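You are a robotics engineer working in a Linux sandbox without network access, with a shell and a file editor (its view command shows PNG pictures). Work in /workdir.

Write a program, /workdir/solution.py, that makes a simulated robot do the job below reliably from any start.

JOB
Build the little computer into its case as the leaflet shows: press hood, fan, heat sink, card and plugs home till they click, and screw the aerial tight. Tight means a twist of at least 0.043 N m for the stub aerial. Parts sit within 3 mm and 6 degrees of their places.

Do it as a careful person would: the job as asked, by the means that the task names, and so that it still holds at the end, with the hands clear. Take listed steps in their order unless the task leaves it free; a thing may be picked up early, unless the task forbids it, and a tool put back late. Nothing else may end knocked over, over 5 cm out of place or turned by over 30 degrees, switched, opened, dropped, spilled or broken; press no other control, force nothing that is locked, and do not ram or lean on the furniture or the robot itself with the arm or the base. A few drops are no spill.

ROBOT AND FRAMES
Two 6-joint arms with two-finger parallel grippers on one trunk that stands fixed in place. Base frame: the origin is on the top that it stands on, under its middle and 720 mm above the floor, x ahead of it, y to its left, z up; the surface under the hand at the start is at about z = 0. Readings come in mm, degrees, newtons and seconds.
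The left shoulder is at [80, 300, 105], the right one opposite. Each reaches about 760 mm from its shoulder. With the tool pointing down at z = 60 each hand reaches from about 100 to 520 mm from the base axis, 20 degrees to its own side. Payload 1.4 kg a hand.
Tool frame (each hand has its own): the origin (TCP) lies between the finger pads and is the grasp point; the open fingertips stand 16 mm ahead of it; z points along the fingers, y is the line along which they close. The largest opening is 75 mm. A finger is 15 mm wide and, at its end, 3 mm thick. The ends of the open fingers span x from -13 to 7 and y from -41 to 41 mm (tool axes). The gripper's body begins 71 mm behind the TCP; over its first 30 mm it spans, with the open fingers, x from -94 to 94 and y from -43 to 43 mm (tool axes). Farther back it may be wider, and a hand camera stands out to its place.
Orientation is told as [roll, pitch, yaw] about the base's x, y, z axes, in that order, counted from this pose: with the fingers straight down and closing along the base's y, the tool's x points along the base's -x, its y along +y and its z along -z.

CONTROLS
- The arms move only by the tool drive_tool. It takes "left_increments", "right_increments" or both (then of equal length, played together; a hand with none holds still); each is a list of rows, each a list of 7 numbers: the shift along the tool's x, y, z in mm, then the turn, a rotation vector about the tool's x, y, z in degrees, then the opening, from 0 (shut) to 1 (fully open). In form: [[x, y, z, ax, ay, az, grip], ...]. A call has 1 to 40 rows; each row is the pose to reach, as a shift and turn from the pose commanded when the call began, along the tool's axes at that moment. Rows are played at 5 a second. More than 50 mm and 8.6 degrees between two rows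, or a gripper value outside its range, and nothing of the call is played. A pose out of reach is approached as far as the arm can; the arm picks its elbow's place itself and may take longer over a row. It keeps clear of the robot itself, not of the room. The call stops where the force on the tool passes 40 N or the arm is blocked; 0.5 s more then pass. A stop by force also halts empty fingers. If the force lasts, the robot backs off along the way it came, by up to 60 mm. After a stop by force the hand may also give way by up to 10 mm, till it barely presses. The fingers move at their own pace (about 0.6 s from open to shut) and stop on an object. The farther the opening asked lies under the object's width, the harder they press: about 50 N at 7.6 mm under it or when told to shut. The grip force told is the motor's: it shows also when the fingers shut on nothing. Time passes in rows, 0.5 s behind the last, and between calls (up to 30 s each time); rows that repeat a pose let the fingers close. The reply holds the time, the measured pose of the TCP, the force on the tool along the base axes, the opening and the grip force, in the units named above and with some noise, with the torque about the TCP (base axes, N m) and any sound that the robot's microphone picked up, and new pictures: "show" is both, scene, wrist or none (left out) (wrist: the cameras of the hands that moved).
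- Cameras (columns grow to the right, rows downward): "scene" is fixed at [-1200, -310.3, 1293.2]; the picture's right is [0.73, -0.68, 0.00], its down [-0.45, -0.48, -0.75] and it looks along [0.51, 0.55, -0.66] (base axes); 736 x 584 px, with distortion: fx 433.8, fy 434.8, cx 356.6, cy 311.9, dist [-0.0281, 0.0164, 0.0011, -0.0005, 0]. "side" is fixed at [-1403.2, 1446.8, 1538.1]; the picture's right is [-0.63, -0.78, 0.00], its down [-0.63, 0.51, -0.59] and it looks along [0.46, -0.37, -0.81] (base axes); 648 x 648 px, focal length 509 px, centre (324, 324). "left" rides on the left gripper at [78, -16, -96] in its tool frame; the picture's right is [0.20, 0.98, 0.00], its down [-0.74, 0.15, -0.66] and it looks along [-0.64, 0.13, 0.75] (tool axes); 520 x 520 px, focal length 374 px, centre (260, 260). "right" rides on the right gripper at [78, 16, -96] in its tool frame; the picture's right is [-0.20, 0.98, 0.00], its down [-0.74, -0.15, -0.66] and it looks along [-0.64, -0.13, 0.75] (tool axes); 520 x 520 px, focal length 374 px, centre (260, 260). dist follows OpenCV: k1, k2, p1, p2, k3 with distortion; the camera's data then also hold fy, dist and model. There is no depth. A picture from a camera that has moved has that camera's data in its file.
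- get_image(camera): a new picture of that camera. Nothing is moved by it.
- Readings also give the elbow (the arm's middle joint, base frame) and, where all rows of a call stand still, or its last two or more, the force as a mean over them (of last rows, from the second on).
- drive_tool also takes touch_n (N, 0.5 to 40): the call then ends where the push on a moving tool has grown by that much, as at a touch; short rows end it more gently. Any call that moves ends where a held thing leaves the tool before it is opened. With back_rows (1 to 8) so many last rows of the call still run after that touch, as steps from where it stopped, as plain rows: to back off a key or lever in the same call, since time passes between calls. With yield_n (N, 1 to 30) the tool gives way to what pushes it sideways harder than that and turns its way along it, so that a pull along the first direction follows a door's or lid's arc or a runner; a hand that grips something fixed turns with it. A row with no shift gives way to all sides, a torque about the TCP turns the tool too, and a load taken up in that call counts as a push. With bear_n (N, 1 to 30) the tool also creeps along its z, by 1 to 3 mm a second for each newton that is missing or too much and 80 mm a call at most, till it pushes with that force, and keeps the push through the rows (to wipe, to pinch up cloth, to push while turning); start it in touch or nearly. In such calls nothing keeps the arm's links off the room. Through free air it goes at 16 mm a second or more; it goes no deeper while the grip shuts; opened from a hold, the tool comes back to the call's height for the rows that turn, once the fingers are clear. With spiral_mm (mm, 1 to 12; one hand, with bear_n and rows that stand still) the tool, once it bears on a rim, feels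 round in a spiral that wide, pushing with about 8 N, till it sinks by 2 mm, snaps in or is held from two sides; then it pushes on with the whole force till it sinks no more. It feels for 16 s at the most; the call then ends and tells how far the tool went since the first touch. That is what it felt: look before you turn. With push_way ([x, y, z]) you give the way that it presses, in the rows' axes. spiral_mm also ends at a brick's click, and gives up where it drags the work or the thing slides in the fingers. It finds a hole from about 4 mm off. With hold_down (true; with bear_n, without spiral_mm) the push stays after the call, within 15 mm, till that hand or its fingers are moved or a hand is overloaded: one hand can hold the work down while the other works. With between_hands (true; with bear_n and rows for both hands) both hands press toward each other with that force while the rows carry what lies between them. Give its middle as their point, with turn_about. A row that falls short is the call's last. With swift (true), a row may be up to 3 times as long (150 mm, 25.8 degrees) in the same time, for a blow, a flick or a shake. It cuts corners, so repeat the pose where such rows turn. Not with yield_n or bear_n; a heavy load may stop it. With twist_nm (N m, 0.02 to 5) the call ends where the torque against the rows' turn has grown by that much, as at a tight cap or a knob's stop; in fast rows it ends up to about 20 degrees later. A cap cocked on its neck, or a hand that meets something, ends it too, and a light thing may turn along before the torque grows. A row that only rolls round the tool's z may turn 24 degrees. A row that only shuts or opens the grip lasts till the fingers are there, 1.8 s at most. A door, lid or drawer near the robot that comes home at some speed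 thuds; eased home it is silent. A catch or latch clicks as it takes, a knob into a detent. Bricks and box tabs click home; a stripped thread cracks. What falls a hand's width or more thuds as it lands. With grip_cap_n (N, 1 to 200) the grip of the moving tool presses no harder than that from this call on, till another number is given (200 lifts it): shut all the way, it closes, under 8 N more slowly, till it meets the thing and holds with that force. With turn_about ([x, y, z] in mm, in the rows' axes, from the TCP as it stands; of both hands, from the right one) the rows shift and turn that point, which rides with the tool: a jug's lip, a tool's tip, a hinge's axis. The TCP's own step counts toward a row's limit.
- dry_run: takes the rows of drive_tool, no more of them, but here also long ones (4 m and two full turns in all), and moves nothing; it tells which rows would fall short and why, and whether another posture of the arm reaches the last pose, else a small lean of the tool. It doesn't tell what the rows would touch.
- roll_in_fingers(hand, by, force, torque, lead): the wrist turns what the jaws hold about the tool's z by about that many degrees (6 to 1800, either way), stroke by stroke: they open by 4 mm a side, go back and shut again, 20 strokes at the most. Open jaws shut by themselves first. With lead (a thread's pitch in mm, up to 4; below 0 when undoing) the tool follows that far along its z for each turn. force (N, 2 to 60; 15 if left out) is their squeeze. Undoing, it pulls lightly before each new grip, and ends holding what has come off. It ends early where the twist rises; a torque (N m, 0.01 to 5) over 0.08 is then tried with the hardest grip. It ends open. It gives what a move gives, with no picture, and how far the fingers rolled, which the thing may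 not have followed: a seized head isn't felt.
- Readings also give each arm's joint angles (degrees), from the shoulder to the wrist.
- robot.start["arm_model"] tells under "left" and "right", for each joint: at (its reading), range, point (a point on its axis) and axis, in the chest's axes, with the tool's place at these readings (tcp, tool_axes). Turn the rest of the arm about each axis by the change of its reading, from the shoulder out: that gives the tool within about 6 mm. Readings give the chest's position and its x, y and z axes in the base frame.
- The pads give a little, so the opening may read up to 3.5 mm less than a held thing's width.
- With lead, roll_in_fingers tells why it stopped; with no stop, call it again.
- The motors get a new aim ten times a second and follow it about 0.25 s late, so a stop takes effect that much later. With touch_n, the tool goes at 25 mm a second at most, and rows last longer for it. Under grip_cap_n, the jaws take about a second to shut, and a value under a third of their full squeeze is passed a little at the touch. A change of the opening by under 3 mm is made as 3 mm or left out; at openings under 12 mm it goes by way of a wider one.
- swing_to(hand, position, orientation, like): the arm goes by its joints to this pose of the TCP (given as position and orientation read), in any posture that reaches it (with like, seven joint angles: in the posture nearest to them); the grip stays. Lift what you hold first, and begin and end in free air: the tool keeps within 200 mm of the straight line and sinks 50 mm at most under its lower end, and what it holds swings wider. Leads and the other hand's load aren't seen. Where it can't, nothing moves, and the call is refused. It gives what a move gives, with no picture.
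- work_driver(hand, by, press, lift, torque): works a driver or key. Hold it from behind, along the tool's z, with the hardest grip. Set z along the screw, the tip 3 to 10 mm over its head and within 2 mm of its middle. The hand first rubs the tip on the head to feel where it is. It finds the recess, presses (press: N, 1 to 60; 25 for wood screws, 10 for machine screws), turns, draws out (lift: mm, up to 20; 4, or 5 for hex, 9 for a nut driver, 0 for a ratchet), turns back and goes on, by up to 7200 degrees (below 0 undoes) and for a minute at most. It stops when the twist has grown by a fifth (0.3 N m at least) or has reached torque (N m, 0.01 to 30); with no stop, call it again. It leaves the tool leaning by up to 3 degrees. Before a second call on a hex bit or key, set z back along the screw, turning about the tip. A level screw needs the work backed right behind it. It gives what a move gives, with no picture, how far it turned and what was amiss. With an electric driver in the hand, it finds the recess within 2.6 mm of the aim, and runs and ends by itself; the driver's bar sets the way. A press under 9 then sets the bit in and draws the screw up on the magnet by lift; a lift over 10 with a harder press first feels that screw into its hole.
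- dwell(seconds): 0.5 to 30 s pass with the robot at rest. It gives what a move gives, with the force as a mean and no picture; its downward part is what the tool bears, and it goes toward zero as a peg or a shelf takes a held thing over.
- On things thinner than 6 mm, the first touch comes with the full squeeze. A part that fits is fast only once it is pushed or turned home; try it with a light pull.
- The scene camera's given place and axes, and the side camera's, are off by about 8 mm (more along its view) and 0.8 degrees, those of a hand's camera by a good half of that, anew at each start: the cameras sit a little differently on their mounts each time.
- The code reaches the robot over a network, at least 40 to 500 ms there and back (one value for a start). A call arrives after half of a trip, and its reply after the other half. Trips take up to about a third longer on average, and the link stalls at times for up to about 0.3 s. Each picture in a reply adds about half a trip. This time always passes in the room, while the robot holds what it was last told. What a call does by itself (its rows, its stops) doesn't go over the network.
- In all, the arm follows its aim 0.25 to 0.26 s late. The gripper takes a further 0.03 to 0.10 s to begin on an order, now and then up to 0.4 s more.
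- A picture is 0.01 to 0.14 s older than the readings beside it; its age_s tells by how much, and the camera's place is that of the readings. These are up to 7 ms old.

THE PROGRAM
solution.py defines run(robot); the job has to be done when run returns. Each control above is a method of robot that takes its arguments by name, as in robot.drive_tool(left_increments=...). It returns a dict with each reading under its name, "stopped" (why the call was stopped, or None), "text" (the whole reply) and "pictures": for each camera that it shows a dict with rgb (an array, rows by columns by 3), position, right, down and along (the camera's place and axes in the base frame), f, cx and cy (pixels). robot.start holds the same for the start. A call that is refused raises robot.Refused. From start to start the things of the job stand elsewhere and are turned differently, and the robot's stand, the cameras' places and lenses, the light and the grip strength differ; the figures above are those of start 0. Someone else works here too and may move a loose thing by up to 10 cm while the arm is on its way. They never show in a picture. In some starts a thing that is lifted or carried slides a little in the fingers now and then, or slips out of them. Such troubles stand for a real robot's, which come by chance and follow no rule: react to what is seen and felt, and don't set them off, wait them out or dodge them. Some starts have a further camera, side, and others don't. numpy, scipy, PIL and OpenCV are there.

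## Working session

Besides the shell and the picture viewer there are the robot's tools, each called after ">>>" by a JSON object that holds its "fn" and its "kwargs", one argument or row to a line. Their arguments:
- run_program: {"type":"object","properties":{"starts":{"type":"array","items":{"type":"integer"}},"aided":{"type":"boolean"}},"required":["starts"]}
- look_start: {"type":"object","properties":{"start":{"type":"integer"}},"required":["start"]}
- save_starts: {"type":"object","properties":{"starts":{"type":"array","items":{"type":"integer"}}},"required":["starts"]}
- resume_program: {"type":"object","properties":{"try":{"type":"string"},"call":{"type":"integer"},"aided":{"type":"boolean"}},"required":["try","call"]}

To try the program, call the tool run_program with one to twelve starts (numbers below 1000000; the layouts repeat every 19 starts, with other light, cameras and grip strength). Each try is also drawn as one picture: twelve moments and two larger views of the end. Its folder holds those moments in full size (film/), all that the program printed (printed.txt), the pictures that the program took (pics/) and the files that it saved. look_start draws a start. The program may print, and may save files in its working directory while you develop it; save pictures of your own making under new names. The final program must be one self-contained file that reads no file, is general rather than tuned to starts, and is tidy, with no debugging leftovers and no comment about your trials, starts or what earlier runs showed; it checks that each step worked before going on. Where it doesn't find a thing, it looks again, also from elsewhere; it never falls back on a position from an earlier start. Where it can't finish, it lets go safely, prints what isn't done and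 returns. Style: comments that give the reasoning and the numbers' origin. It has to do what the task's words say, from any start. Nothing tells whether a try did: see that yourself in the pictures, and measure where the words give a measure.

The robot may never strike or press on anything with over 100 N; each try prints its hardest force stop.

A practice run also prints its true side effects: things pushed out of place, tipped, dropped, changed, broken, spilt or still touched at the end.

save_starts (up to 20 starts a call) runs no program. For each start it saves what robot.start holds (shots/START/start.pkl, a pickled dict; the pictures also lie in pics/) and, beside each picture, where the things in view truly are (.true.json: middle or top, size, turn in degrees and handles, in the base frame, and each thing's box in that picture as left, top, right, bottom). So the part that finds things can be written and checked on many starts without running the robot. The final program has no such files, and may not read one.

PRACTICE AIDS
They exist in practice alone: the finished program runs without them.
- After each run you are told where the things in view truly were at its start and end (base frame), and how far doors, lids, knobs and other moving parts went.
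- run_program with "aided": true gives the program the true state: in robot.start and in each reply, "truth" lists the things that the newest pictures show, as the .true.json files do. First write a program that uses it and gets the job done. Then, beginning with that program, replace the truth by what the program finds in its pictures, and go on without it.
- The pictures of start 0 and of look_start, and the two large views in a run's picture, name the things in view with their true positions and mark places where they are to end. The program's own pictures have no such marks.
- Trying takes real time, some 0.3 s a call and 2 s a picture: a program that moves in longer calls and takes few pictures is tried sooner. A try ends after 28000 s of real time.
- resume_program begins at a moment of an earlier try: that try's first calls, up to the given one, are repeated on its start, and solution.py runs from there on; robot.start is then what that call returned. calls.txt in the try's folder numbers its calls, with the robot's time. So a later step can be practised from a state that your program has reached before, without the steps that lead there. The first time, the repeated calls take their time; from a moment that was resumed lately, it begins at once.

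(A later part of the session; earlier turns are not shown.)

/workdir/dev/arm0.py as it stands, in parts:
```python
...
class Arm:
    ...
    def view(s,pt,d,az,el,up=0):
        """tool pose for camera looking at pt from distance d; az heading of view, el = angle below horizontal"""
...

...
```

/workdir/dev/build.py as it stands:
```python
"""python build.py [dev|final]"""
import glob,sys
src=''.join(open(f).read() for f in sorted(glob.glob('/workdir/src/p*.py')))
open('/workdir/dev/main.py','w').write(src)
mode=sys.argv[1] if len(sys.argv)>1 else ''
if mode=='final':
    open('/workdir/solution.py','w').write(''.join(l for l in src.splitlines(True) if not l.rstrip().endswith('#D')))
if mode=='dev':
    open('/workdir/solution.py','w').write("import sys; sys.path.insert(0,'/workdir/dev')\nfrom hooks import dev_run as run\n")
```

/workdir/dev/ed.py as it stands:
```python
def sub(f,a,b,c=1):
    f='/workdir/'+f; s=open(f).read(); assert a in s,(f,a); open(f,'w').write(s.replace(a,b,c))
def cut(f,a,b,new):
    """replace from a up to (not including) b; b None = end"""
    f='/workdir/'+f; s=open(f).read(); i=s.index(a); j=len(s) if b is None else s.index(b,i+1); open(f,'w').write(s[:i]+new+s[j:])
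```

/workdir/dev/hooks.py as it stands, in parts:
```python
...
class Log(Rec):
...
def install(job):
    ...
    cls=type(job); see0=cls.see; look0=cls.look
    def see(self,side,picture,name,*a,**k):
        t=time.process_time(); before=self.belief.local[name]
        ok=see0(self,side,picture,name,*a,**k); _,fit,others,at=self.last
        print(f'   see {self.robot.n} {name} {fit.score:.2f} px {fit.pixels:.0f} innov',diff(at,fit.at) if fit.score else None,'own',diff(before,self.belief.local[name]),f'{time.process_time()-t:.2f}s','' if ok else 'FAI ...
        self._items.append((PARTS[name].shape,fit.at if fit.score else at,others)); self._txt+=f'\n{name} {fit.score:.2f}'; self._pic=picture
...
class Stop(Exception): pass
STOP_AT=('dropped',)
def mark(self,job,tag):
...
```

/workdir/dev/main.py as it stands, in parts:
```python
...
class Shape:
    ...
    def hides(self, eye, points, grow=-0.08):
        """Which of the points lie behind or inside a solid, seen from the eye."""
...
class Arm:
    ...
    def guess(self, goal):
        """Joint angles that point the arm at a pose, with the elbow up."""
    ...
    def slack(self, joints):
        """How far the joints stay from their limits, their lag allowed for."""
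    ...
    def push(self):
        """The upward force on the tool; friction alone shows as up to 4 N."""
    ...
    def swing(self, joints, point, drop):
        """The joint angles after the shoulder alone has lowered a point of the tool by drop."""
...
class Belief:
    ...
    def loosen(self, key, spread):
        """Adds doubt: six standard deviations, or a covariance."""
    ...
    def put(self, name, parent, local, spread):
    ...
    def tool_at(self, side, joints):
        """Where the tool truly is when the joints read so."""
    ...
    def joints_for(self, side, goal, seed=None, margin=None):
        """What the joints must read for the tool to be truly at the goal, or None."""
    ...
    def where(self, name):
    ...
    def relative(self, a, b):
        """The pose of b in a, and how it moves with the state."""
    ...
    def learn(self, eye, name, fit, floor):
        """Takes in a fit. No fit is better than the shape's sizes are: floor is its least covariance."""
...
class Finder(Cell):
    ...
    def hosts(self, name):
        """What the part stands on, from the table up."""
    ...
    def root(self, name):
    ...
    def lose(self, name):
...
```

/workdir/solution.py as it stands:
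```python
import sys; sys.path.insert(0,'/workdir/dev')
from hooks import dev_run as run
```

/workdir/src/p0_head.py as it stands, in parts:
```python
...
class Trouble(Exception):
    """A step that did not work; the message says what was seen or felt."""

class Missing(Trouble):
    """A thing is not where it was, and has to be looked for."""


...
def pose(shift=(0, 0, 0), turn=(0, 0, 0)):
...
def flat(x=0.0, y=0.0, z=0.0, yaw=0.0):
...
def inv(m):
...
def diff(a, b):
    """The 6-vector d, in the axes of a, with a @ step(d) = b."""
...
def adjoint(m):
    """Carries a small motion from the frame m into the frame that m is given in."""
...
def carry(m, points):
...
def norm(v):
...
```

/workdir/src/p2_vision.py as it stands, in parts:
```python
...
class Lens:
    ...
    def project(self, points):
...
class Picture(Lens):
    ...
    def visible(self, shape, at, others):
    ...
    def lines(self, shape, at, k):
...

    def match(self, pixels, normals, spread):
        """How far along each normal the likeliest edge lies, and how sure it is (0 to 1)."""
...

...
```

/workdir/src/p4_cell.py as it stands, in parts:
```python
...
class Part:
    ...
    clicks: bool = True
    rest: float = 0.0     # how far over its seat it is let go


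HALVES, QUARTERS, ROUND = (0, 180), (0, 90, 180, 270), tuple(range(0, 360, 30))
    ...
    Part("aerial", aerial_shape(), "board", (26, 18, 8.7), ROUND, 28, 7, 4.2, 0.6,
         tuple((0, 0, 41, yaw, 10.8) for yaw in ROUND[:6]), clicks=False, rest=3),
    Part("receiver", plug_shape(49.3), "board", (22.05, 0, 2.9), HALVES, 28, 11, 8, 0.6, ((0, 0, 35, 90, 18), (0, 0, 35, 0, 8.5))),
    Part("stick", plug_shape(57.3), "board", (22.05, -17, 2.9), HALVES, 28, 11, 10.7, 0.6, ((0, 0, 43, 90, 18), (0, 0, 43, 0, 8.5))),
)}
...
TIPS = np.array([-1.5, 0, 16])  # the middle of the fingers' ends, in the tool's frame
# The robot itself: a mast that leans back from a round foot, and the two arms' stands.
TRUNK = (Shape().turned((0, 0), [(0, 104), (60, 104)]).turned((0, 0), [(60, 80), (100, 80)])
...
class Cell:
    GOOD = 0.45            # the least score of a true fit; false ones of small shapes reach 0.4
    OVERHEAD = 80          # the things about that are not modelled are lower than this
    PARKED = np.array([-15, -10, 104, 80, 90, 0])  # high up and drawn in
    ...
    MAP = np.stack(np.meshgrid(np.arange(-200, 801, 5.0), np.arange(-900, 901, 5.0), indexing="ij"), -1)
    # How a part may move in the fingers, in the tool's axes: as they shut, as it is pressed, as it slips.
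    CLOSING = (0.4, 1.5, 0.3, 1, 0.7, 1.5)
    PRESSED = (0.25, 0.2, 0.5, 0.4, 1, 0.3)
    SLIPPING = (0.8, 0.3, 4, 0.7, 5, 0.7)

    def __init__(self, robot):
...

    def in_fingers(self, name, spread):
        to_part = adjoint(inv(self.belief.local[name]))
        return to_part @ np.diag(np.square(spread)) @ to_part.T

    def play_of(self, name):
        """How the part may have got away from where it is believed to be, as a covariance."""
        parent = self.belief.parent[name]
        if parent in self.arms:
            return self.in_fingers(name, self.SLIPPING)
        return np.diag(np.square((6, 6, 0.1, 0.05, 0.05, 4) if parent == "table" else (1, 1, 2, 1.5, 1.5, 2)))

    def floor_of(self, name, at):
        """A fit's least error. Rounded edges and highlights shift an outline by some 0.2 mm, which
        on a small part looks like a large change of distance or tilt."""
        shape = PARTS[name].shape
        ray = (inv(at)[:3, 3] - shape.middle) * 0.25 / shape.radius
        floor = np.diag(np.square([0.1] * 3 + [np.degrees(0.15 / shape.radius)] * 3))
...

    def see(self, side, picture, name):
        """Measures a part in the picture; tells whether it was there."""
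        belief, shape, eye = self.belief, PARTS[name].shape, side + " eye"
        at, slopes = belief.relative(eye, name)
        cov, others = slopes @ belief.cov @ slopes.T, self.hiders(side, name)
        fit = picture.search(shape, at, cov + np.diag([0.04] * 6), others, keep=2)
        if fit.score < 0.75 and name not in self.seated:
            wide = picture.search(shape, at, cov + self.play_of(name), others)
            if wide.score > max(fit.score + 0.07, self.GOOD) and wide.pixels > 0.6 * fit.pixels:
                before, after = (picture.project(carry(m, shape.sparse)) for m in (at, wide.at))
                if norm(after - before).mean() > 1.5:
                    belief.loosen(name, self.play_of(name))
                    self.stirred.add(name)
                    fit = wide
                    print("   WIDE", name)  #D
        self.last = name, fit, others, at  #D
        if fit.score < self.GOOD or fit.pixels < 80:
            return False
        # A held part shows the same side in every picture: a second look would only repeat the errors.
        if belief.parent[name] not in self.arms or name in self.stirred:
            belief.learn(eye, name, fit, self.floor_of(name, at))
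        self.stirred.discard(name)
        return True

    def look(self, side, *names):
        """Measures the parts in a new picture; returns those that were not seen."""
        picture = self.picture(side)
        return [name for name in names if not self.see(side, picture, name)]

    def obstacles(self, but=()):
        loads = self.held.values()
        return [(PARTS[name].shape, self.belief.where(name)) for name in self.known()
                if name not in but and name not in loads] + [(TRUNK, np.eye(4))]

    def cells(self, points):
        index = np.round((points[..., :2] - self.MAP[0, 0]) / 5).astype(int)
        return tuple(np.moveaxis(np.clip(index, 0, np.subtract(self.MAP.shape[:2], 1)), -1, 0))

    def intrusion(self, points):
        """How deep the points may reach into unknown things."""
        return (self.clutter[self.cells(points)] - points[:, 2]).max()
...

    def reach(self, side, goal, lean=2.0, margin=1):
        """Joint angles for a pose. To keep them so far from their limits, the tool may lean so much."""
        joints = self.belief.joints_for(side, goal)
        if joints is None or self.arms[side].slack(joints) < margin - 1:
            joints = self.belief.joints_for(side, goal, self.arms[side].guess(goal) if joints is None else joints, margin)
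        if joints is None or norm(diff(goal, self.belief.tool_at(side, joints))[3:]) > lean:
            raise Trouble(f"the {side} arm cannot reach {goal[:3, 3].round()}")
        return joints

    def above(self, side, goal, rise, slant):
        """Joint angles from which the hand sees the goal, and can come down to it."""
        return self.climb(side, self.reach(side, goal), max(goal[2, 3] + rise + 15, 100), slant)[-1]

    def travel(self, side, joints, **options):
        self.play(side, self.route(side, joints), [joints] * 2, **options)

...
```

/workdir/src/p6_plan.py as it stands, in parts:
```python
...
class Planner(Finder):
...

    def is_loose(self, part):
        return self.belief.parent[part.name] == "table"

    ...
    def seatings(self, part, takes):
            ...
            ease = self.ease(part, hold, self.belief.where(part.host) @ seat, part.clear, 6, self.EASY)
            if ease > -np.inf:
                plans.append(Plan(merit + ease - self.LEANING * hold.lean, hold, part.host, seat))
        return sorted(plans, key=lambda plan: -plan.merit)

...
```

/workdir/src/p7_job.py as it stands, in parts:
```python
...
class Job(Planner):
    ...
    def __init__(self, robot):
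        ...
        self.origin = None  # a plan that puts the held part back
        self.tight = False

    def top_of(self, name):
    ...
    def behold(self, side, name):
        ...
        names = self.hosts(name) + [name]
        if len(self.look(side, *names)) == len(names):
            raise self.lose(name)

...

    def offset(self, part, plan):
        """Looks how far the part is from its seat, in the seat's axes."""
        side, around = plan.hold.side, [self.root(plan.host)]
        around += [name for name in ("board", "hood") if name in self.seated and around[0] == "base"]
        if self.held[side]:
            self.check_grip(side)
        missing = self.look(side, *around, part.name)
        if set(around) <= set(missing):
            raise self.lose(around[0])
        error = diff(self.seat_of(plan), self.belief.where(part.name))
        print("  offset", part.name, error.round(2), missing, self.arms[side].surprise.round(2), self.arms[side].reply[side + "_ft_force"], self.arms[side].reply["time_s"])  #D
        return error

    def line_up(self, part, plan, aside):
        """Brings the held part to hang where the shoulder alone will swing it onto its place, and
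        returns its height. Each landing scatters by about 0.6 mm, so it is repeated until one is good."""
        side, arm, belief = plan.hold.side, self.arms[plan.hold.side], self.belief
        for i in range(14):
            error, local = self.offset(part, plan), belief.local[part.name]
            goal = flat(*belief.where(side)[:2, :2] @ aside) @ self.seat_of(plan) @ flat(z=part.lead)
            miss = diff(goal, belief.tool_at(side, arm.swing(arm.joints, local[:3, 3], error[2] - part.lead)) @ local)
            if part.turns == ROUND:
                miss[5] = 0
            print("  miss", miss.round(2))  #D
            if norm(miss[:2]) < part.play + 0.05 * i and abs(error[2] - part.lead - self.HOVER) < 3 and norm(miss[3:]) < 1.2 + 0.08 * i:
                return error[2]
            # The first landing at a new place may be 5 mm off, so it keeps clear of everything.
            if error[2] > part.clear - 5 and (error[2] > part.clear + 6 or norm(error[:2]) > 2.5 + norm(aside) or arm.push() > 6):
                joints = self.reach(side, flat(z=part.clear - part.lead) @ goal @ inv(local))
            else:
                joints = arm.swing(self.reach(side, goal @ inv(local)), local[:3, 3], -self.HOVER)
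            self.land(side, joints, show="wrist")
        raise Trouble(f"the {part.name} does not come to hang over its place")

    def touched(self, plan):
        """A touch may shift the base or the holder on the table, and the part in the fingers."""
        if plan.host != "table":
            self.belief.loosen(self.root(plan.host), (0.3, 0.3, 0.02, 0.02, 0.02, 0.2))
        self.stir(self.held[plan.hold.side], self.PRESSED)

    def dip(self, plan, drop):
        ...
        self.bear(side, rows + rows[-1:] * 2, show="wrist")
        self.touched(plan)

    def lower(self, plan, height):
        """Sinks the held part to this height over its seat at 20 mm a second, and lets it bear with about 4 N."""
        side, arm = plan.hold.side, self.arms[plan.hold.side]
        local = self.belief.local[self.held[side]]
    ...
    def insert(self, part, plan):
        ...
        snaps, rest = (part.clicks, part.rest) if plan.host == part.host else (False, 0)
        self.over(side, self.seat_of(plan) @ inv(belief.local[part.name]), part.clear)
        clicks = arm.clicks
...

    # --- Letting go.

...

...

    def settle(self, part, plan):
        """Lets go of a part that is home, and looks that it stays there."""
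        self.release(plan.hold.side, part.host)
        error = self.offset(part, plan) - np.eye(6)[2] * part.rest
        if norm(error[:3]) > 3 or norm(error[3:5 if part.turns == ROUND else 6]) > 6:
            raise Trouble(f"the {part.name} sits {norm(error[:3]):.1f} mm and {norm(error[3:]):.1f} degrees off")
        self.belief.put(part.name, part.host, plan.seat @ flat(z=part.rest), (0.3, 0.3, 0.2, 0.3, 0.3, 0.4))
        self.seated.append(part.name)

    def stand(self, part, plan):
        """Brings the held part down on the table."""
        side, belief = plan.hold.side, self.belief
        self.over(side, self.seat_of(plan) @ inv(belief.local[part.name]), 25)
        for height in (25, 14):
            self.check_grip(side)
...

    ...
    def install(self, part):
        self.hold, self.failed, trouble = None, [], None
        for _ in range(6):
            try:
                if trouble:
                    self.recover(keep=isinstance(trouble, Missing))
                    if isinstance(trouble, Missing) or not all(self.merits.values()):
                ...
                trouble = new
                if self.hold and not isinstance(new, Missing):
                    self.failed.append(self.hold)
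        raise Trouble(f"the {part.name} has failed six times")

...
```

```bash
cd /workdir; cp -r src /workdir/dev/src_027; cat > dev/_e.py <<'E'
from ed import *
sub('src/p2_vision.py','''    def match(self, pixels''','''    def shown(self, shape, at, others):
        """The length of the edges in view, in pixels."""
        return self.lines(shape, at, self.visible(shape, at, others))[3].sum()

    def match(self, pixels''')
sub('src/p0_head.py','''class Missing(Trouble):''','''class Slid(Trouble):
    """A part has turned in the fingers, so the plan for it no longer holds."""


class Missing(Trouble):''')
sub('src/p4_cell.py','''    rest: float = 0.0     # how far over its seat it is let go
''','''    rest: float = 0.0     # how far over its seat it is let go
    inward: tuple = (0, 0)  # how far beside its seat it passes the rim of the hood's window
''')
sub('src/p4_cell.py','clicks=False, rest=3),','clicks=False, rest=3, inward=(0, -2.5)),')
sub('src/p4_cell.py','((0, 0, 35, 90, 18), (0, 0, 35, 0, 8.5))),','((0, 0, 35, 90, 18), (0, 0, 35, 0, 8.5)), inward=(1.5, 0)),')
sub('src/p4_cell.py','((0, 0, 43, 90, 18), (0, 0, 43, 0, 8.5))),','((0, 0, 43, 90, 18), (0, 0, 43, 0, 8.5)), inward=(1.5, 0)),')
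sub('src/p4_cell.py','''# The robot itself''','''PADS = np.array([-1.5, 0, 10])  # the middle of the patch that holds a part
# The robot itself''')
sub('src/p4_cell.py','''    # How a part may move in the fingers, in the tool's axes: as they shut, as it is pressed, as it slips.
''','''    # How a part may move in the fingers, in the tool's axes: as they shut, and as it is pressed.
''')
sub('src/p4_cell.py','''    SLIPPING = (0.8, 0.3, 4, 0.7, 5, 0.7)
''','')
cut('src/p4_cell.py','    def in_fingers','    def floor_of','''    def in_fingers(self, name, spread):
        to_part = adjoint(inv(self.belief.local[name]) @ pose(PADS))
        return to_part @ np.diag(np.square(spread)) @ to_part.T

    def play_of(self, name):
        """How the part may have got away from where it is believed to be, as a covariance."""
        parent, at = self.belief.parent[name], self.belief.where(name)
        if parent in self.arms:
            # It slides down, and turns about the closing line as far as its weight has a lever.
            tool = self.belief.where(parent)
            lever = np.cross(carry(at, PARTS[name].shape.middle) - carry(tool, PADS), tool[:3, 1])[2]
            down = np.r_[at[2, :3], 0, 0, 0]
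            return self.in_fingers(name, (0.4, 0.3, 0.4, 0.7, 0.7 + 0.25 * abs(lever), 0.7)) + 16 * np.outer(down, down)
        return np.diag(np.square((6, 6, 0.1, 0.05, 0.05, 4) if parent == "table" else (1, 1, 2, 1.5, 1.5, 2)))

''')
cut('src/p4_cell.py','    def see(self','    def obstacles','''    def see(self, side, picture, name):
        """Measures a part. Tells whether it is there, or None if too little of its place is in view."""
        belief, shape, eye = self.belief, PARTS[name].shape, side + " eye"
        at, slopes = belief.relative(eye, name)
        cov, others = slopes @ belief.cov @ slopes.T, self.hiders(side, name)
        held, shown = self.held[side] == name, picture.shown(shape, at, others)
        share = shown / max(picture.shown(shape, at, others[-1:] if held else []), 1)
        self.last = name, NO_FIT, others, at  #D
        if shown < 80:
            return None
        fit = picture.search(shape, at, cov + np.diag([0.04] * 6), others, keep=2)
        # Partly hidden, a small part can be taken for one that is further off and tilted.
        measurable = share > 0.85 or not held
        if fit.score < 0.75 and measurable and name not in self.seated:
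            swings = [pose(PADS) @ pose(turn=(0, a, 0)) @ pose(-PADS) for a in range(-56, 57, 7)] if held and fit.score < self.FAIR else []
            moves, play = [np.eye(4)] + [inv(belief.local[name]) @ swing @ belief.local[name] for swing in swings], self.play_of(name)
            if swings:
                play = play + self.in_fingers(name, (2, 0, 0, 0, 3, 0))
            wide, move = max(((picture.search(shape, at @ move, cov + play, others), move) for move in moves), key=lambda f: f[0].score)
            before, after = (picture.project(carry(m, shape.sparse)) for m in (at, wide.at))
            if wide.score > max(fit.score + 0.07, self.GOOD) and wide.pixels > 0.6 * fit.pixels and norm(after - before).mean() > 1.5:
                belief.local[name] = belief.local[name] @ move
                belief.loosen(name, play)
                self.stirred.add(name)
                fit = wide
                print("   WIDE", name, round(share, 2))  #D
        self.last = name, fit, others, at  #D
        if fit.score < (self.FAIR if held else self.GOOD):
            return False if share > 0.3 else None
        # A held part shows the same side in every picture: a second look would only repeat the errors.
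        if not held or name in self.stirred and measurable:
            belief.learn(eye, name, fit, self.floor_of(name, at))
            self.stirred.discard(name)
        return True

    def look(self, side, *names):
        """Measures the parts in a new picture; returns what see tells of each."""
        picture = self.picture(side)
        return [self.see(side, picture, name) for name in names]

''')
sub('src/p4_cell.py','''    OVERHEAD = 80 ''','''    FAIR = 0.33            # enough for a held part, which stands against the fingers and needs no search
    OVERHEAD = 80 ''')
cut('src/p4_cell.py','    def reach(self','    def above','''    def reach(self, side, goal, lean=2.0, margin=1):
        """Joint angles for a pose. To keep them so far from their limits, the tool may lean so much about its foot."""
        joints, aim = self.belief.joints_for(side, goal), goal
        if joints is None or self.arms[side].slack(joints) < margin - 0.5:
            joints = self.arms[side].guess(goal) if joints is None else joints
            for _ in range(2):
                joints = self.belief.joints_for(side, aim, joints, margin)
                if joints is None:
                    break
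                aim = pose(carry(goal, self.foot(side)) - carry(self.belief.tool_at(side, joints), self.foot(side))) @ aim
        if joints is None or norm(diff(goal, self.belief.tool_at(side, joints))[3:]) > lean:
            raise Trouble(f"the {side} arm cannot reach {goal[:3, 3].round()}")
        return joints

''')
sub('src/p6_plan.py','''            if ease > -np.inf:
                plans.append(Plan(merit + ease - self.LEANING * hold.lean, hold, part.host, seat))''','''            if ease > -np.inf:
                hidden = self.hidden(part, hold, self.belief.where(part.host) @ flat(z=part.clear) @ seat)
                plans.append(Plan(merit + ease - self.LEANING * hold.lean - 20 * hidden, hold, part.host, seat))''')
sub('src/p6_plan.py','''    def is_loose(''','''    def hidden(self, part, hold, at):
        """The share of the held part that other things hide from the hand's camera at this pose."""
        eye, points = (at @ hold.grasp @ self.belief.local[hold.side + " eye"])[:3, 3], carry(at, part.shape.sparse)
        return np.any([other.hides(carry(inv(m), eye), carry(inv(m), points)) for other, m in self.obstacles([part.name])], 0).mean()

    def is_loose(''')
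sub('src/p7_job.py','''        if len(self.look(side, *names)) == len(names):''','''        if not any(self.look(side, *names)):''')
cut('src/p7_job.py','    def offset(self','    def touched','''    def offset(self, part, plan):
        """Looks how far the part is from its seat, in the seat's axes; also tells whether both were seen."""
        side, around = plan.hold.side, [self.root(plan.host)]
        around += [name for name in ("board", "hood") if name in self.seated and around[0] == "base"]
        if self.held[side]:
            self.check_grip(side)
        *place, load = self.look(side, *around, part.name)
        if False in place and True not in place:
            raise self.lose(around[0])
        if self.held[side] and norm(diff(self.taken, self.belief.local[part.name])[3:]) > 8:
            raise Slid(f"the {part.name} has turned in the fingers")
        error = diff(self.seat_of(plan), self.belief.where(part.name))
        print("  offset", part.name, error.round(2), place, load, self.arms[side].surprise.round(2), self.arms[side].reply[side + "_ft_force"], self.arms[side].reply["time_s"])  #D
        return error, any(place) and load is not False

    def line_up(self, part, plan, aside):
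        """Brings the held part to hang where the shoulder alone will swing it onto its place, and
        returns its height. Each landing scatters by about 0.6 mm, so it is repeated until one is good."""
        side, arm, belief = plan.hold.side, self.arms[plan.hold.side], self.belief
        hover, low, unseen = part.lead + self.HOVER, False, 0
        for i in range(16):
            (error, seen), local = self.offset(part, plan), belief.local[part.name]
            goal = flat(*belief.where(side)[:2, :2] @ aside) @ self.seat_of(plan) @ flat(z=part.lead)
            passing = flat(*belief.where(plan.host)[:2, :2] @ part.inward) @ goal
            miss = diff(goal, belief.tool_at(side, arm.swing(arm.joints, local[:3, 3], error[2] - part.lead)) @ local)
            if part.turns == ROUND:
                miss[5] = 0
            print("  miss", miss.round(2))  #D
            if seen and norm(miss[:2]) < part.play + 0.04 * i and abs(error[2] - hover) < 3 and norm(miss[3:]) < 1.2 + 0.08 * i:
                return error[2]
            unseen += not seen
            if unseen > 3:
                raise Trouble(f"the {part.name} and its place are not both in view")
            # The first landing at a new place may be 5 mm off, so it keeps clear of everything;
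            # a part that has come to rest on something, or is not seen, goes back up there.
            if low:
                ready = error[2] < hover + 3.5 and arm.push() < 6
            else:
                ready = error[2] < part.clear + 6 and norm(diff(passing, belief.where(part.name))[:2]) < 2.5 + 0.15 * i
            if seen and ready:
                joints = arm.swing(self.reach(side, (goal if low else passing) @ inv(local), 3, 3), local[:3, 3], -self.HOVER)
            else:
                joints = self.reach(side, flat(z=part.clear - part.lead) @ passing @ inv(local), 8, 4)
            low = seen and ready
            self.land(side, joints, show="wrist")
        raise Trouble(f"the {part.name} does not come to hang over its place")

''')
cut('src/p7_job.py','    def touched','    def dip','''    def touched(self, plan):
        """A touch may shift the base or the holder on the table."""
        if plan.host != "table":
            self.belief.loosen(self.root(plan.host), (0.3, 0.3, 0.02, 0.02, 0.02, 0.2))

''')
sub('src/p7_job.py','''                break
        self.touched(plan)

    def relax''','''                break
        self.touched(plan)
        self.stir(self.held[side], self.PRESSED)

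    def relax''')
cut('src/p7_job.py','''        self.over(side, self.seat_of(plan) @ inv(belief.local[part.name]), part.clear)''','    # --- Letting go','''        self.taken = belief.local[part.name]
        self.over(side, self.seat_of(plan) @ inv(self.taken), part.clear)
        clicks = arm.clicks
        for aside in np.array(self.ASIDES):
            height = self.line_up(part, plan, aside)
            self.dip(plan, height - part.lead + 6)
            error, _ = self.offset(part, plan)
            print("  DIPPED", part.name, aside, error.round(1))  #D
            if error[2] < part.caught and norm(error[:2]) < 2.5:
                if part.lead > 6 and error[2] > rest + 1.5:
                    self.lower(plan, rest)
                if snaps and arm.clicks == clicks:
                    self.press(plan)
                self.relax(side)
                if snaps and arm.clicks > clicks:
                    return
                error, _ = self.offset(part, plan)
                if not snaps and error[2] < rest + 2:
                    return
            print("RETRY", part.name)  #D
            self.glide(side, flat(z=part.clear - error[2]) @ belief.where(side), show="wrist")
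        raise Trouble(f"the {part.name} does not go in")

''')
cut('src/p7_job.py','''        error = self.offset(part, plan) - np.eye(6)[2]''','''            raise Trouble(f"the {part.name} sits''','''        error = self.offset(part, plan)[0] - np.eye(6)[2] * part.rest
        # A click is surer than a look at a half hidden part: only a gross error speaks against it.
        bound = 3 if part.clicks else 1
        if norm(error[:3]) > 3 * bound or norm(error[3:5 if part.turns == ROUND else 6]) > 6 * bound:
''')
sub('src/p7_job.py','''        self.tight = False
''','''        self.taken = None   # how the part sat in the fingers when its way in was planned
        self.tight = False
''')
sub('src/p7_job.py','keep=isinstance(trouble, Missing))','keep=isinstance(trouble, (Missing, Slid)))')
sub('src/p7_job.py','not isinstance(new, Missing)','not isinstance(new, (Missing, Slid))')
sub('src/p7_job.py','for _ in range(6):\n            try','for _ in range(10):\n            try')
sub('src/p7_job.py','failed six times','failed ten times')
sub('dev/hooks.py',"'' if ok else 'FAIL'","{True:'',False:'FAIL',None:'HIDDEN'}[ok]")
sub('dev/hooks.py',"STOP_AT=('dropped',)","STOP_AT=()")
E
cd dev; python _e.py && python build.py final && cd .. && python -c "import solution" && wc solution.py; grep -n '#D\|robot.note\|robot.mark' solution.py
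```

```text
 1890 12645 99982 solution.py
```

```bash
cd /workdir; cat > dev/_e.py <<'E'
from ed import *
cut('src/p7_job.py','    def settle(','    def stand(','''    def settle(self, part, plan):
        """Lets go of a part that is home. One that has clicked is fast; the others must be seen to stay."""
        side, home = plan.hold.side, plan.seat @ flat(z=part.rest)
        self.seated.append(part.name)
        self.release(side, part.host)
        seen = self.look(side, *self.hosts(part.name), part.name)[-1]
        error = diff(home, self.belief.local[part.name])
        print("  settled", part.name, seen, error.round(1))  #D
        if not part.clicks and (seen is False or norm(error[:3]) > 3 or norm(error[3:5 if part.turns == ROUND else 6]) > 6):
            self.seated.remove(part.name)
            raise Trouble(f"the {part.name} has not stayed in its place")
        self.belief.put(part.name, part.host, home, (0.3, 0.3, 0.2, 0.3, 0.3, 0.4))

''')
E
cd dev; python _e.py && python build.py dev
```

```text
(no output)
```

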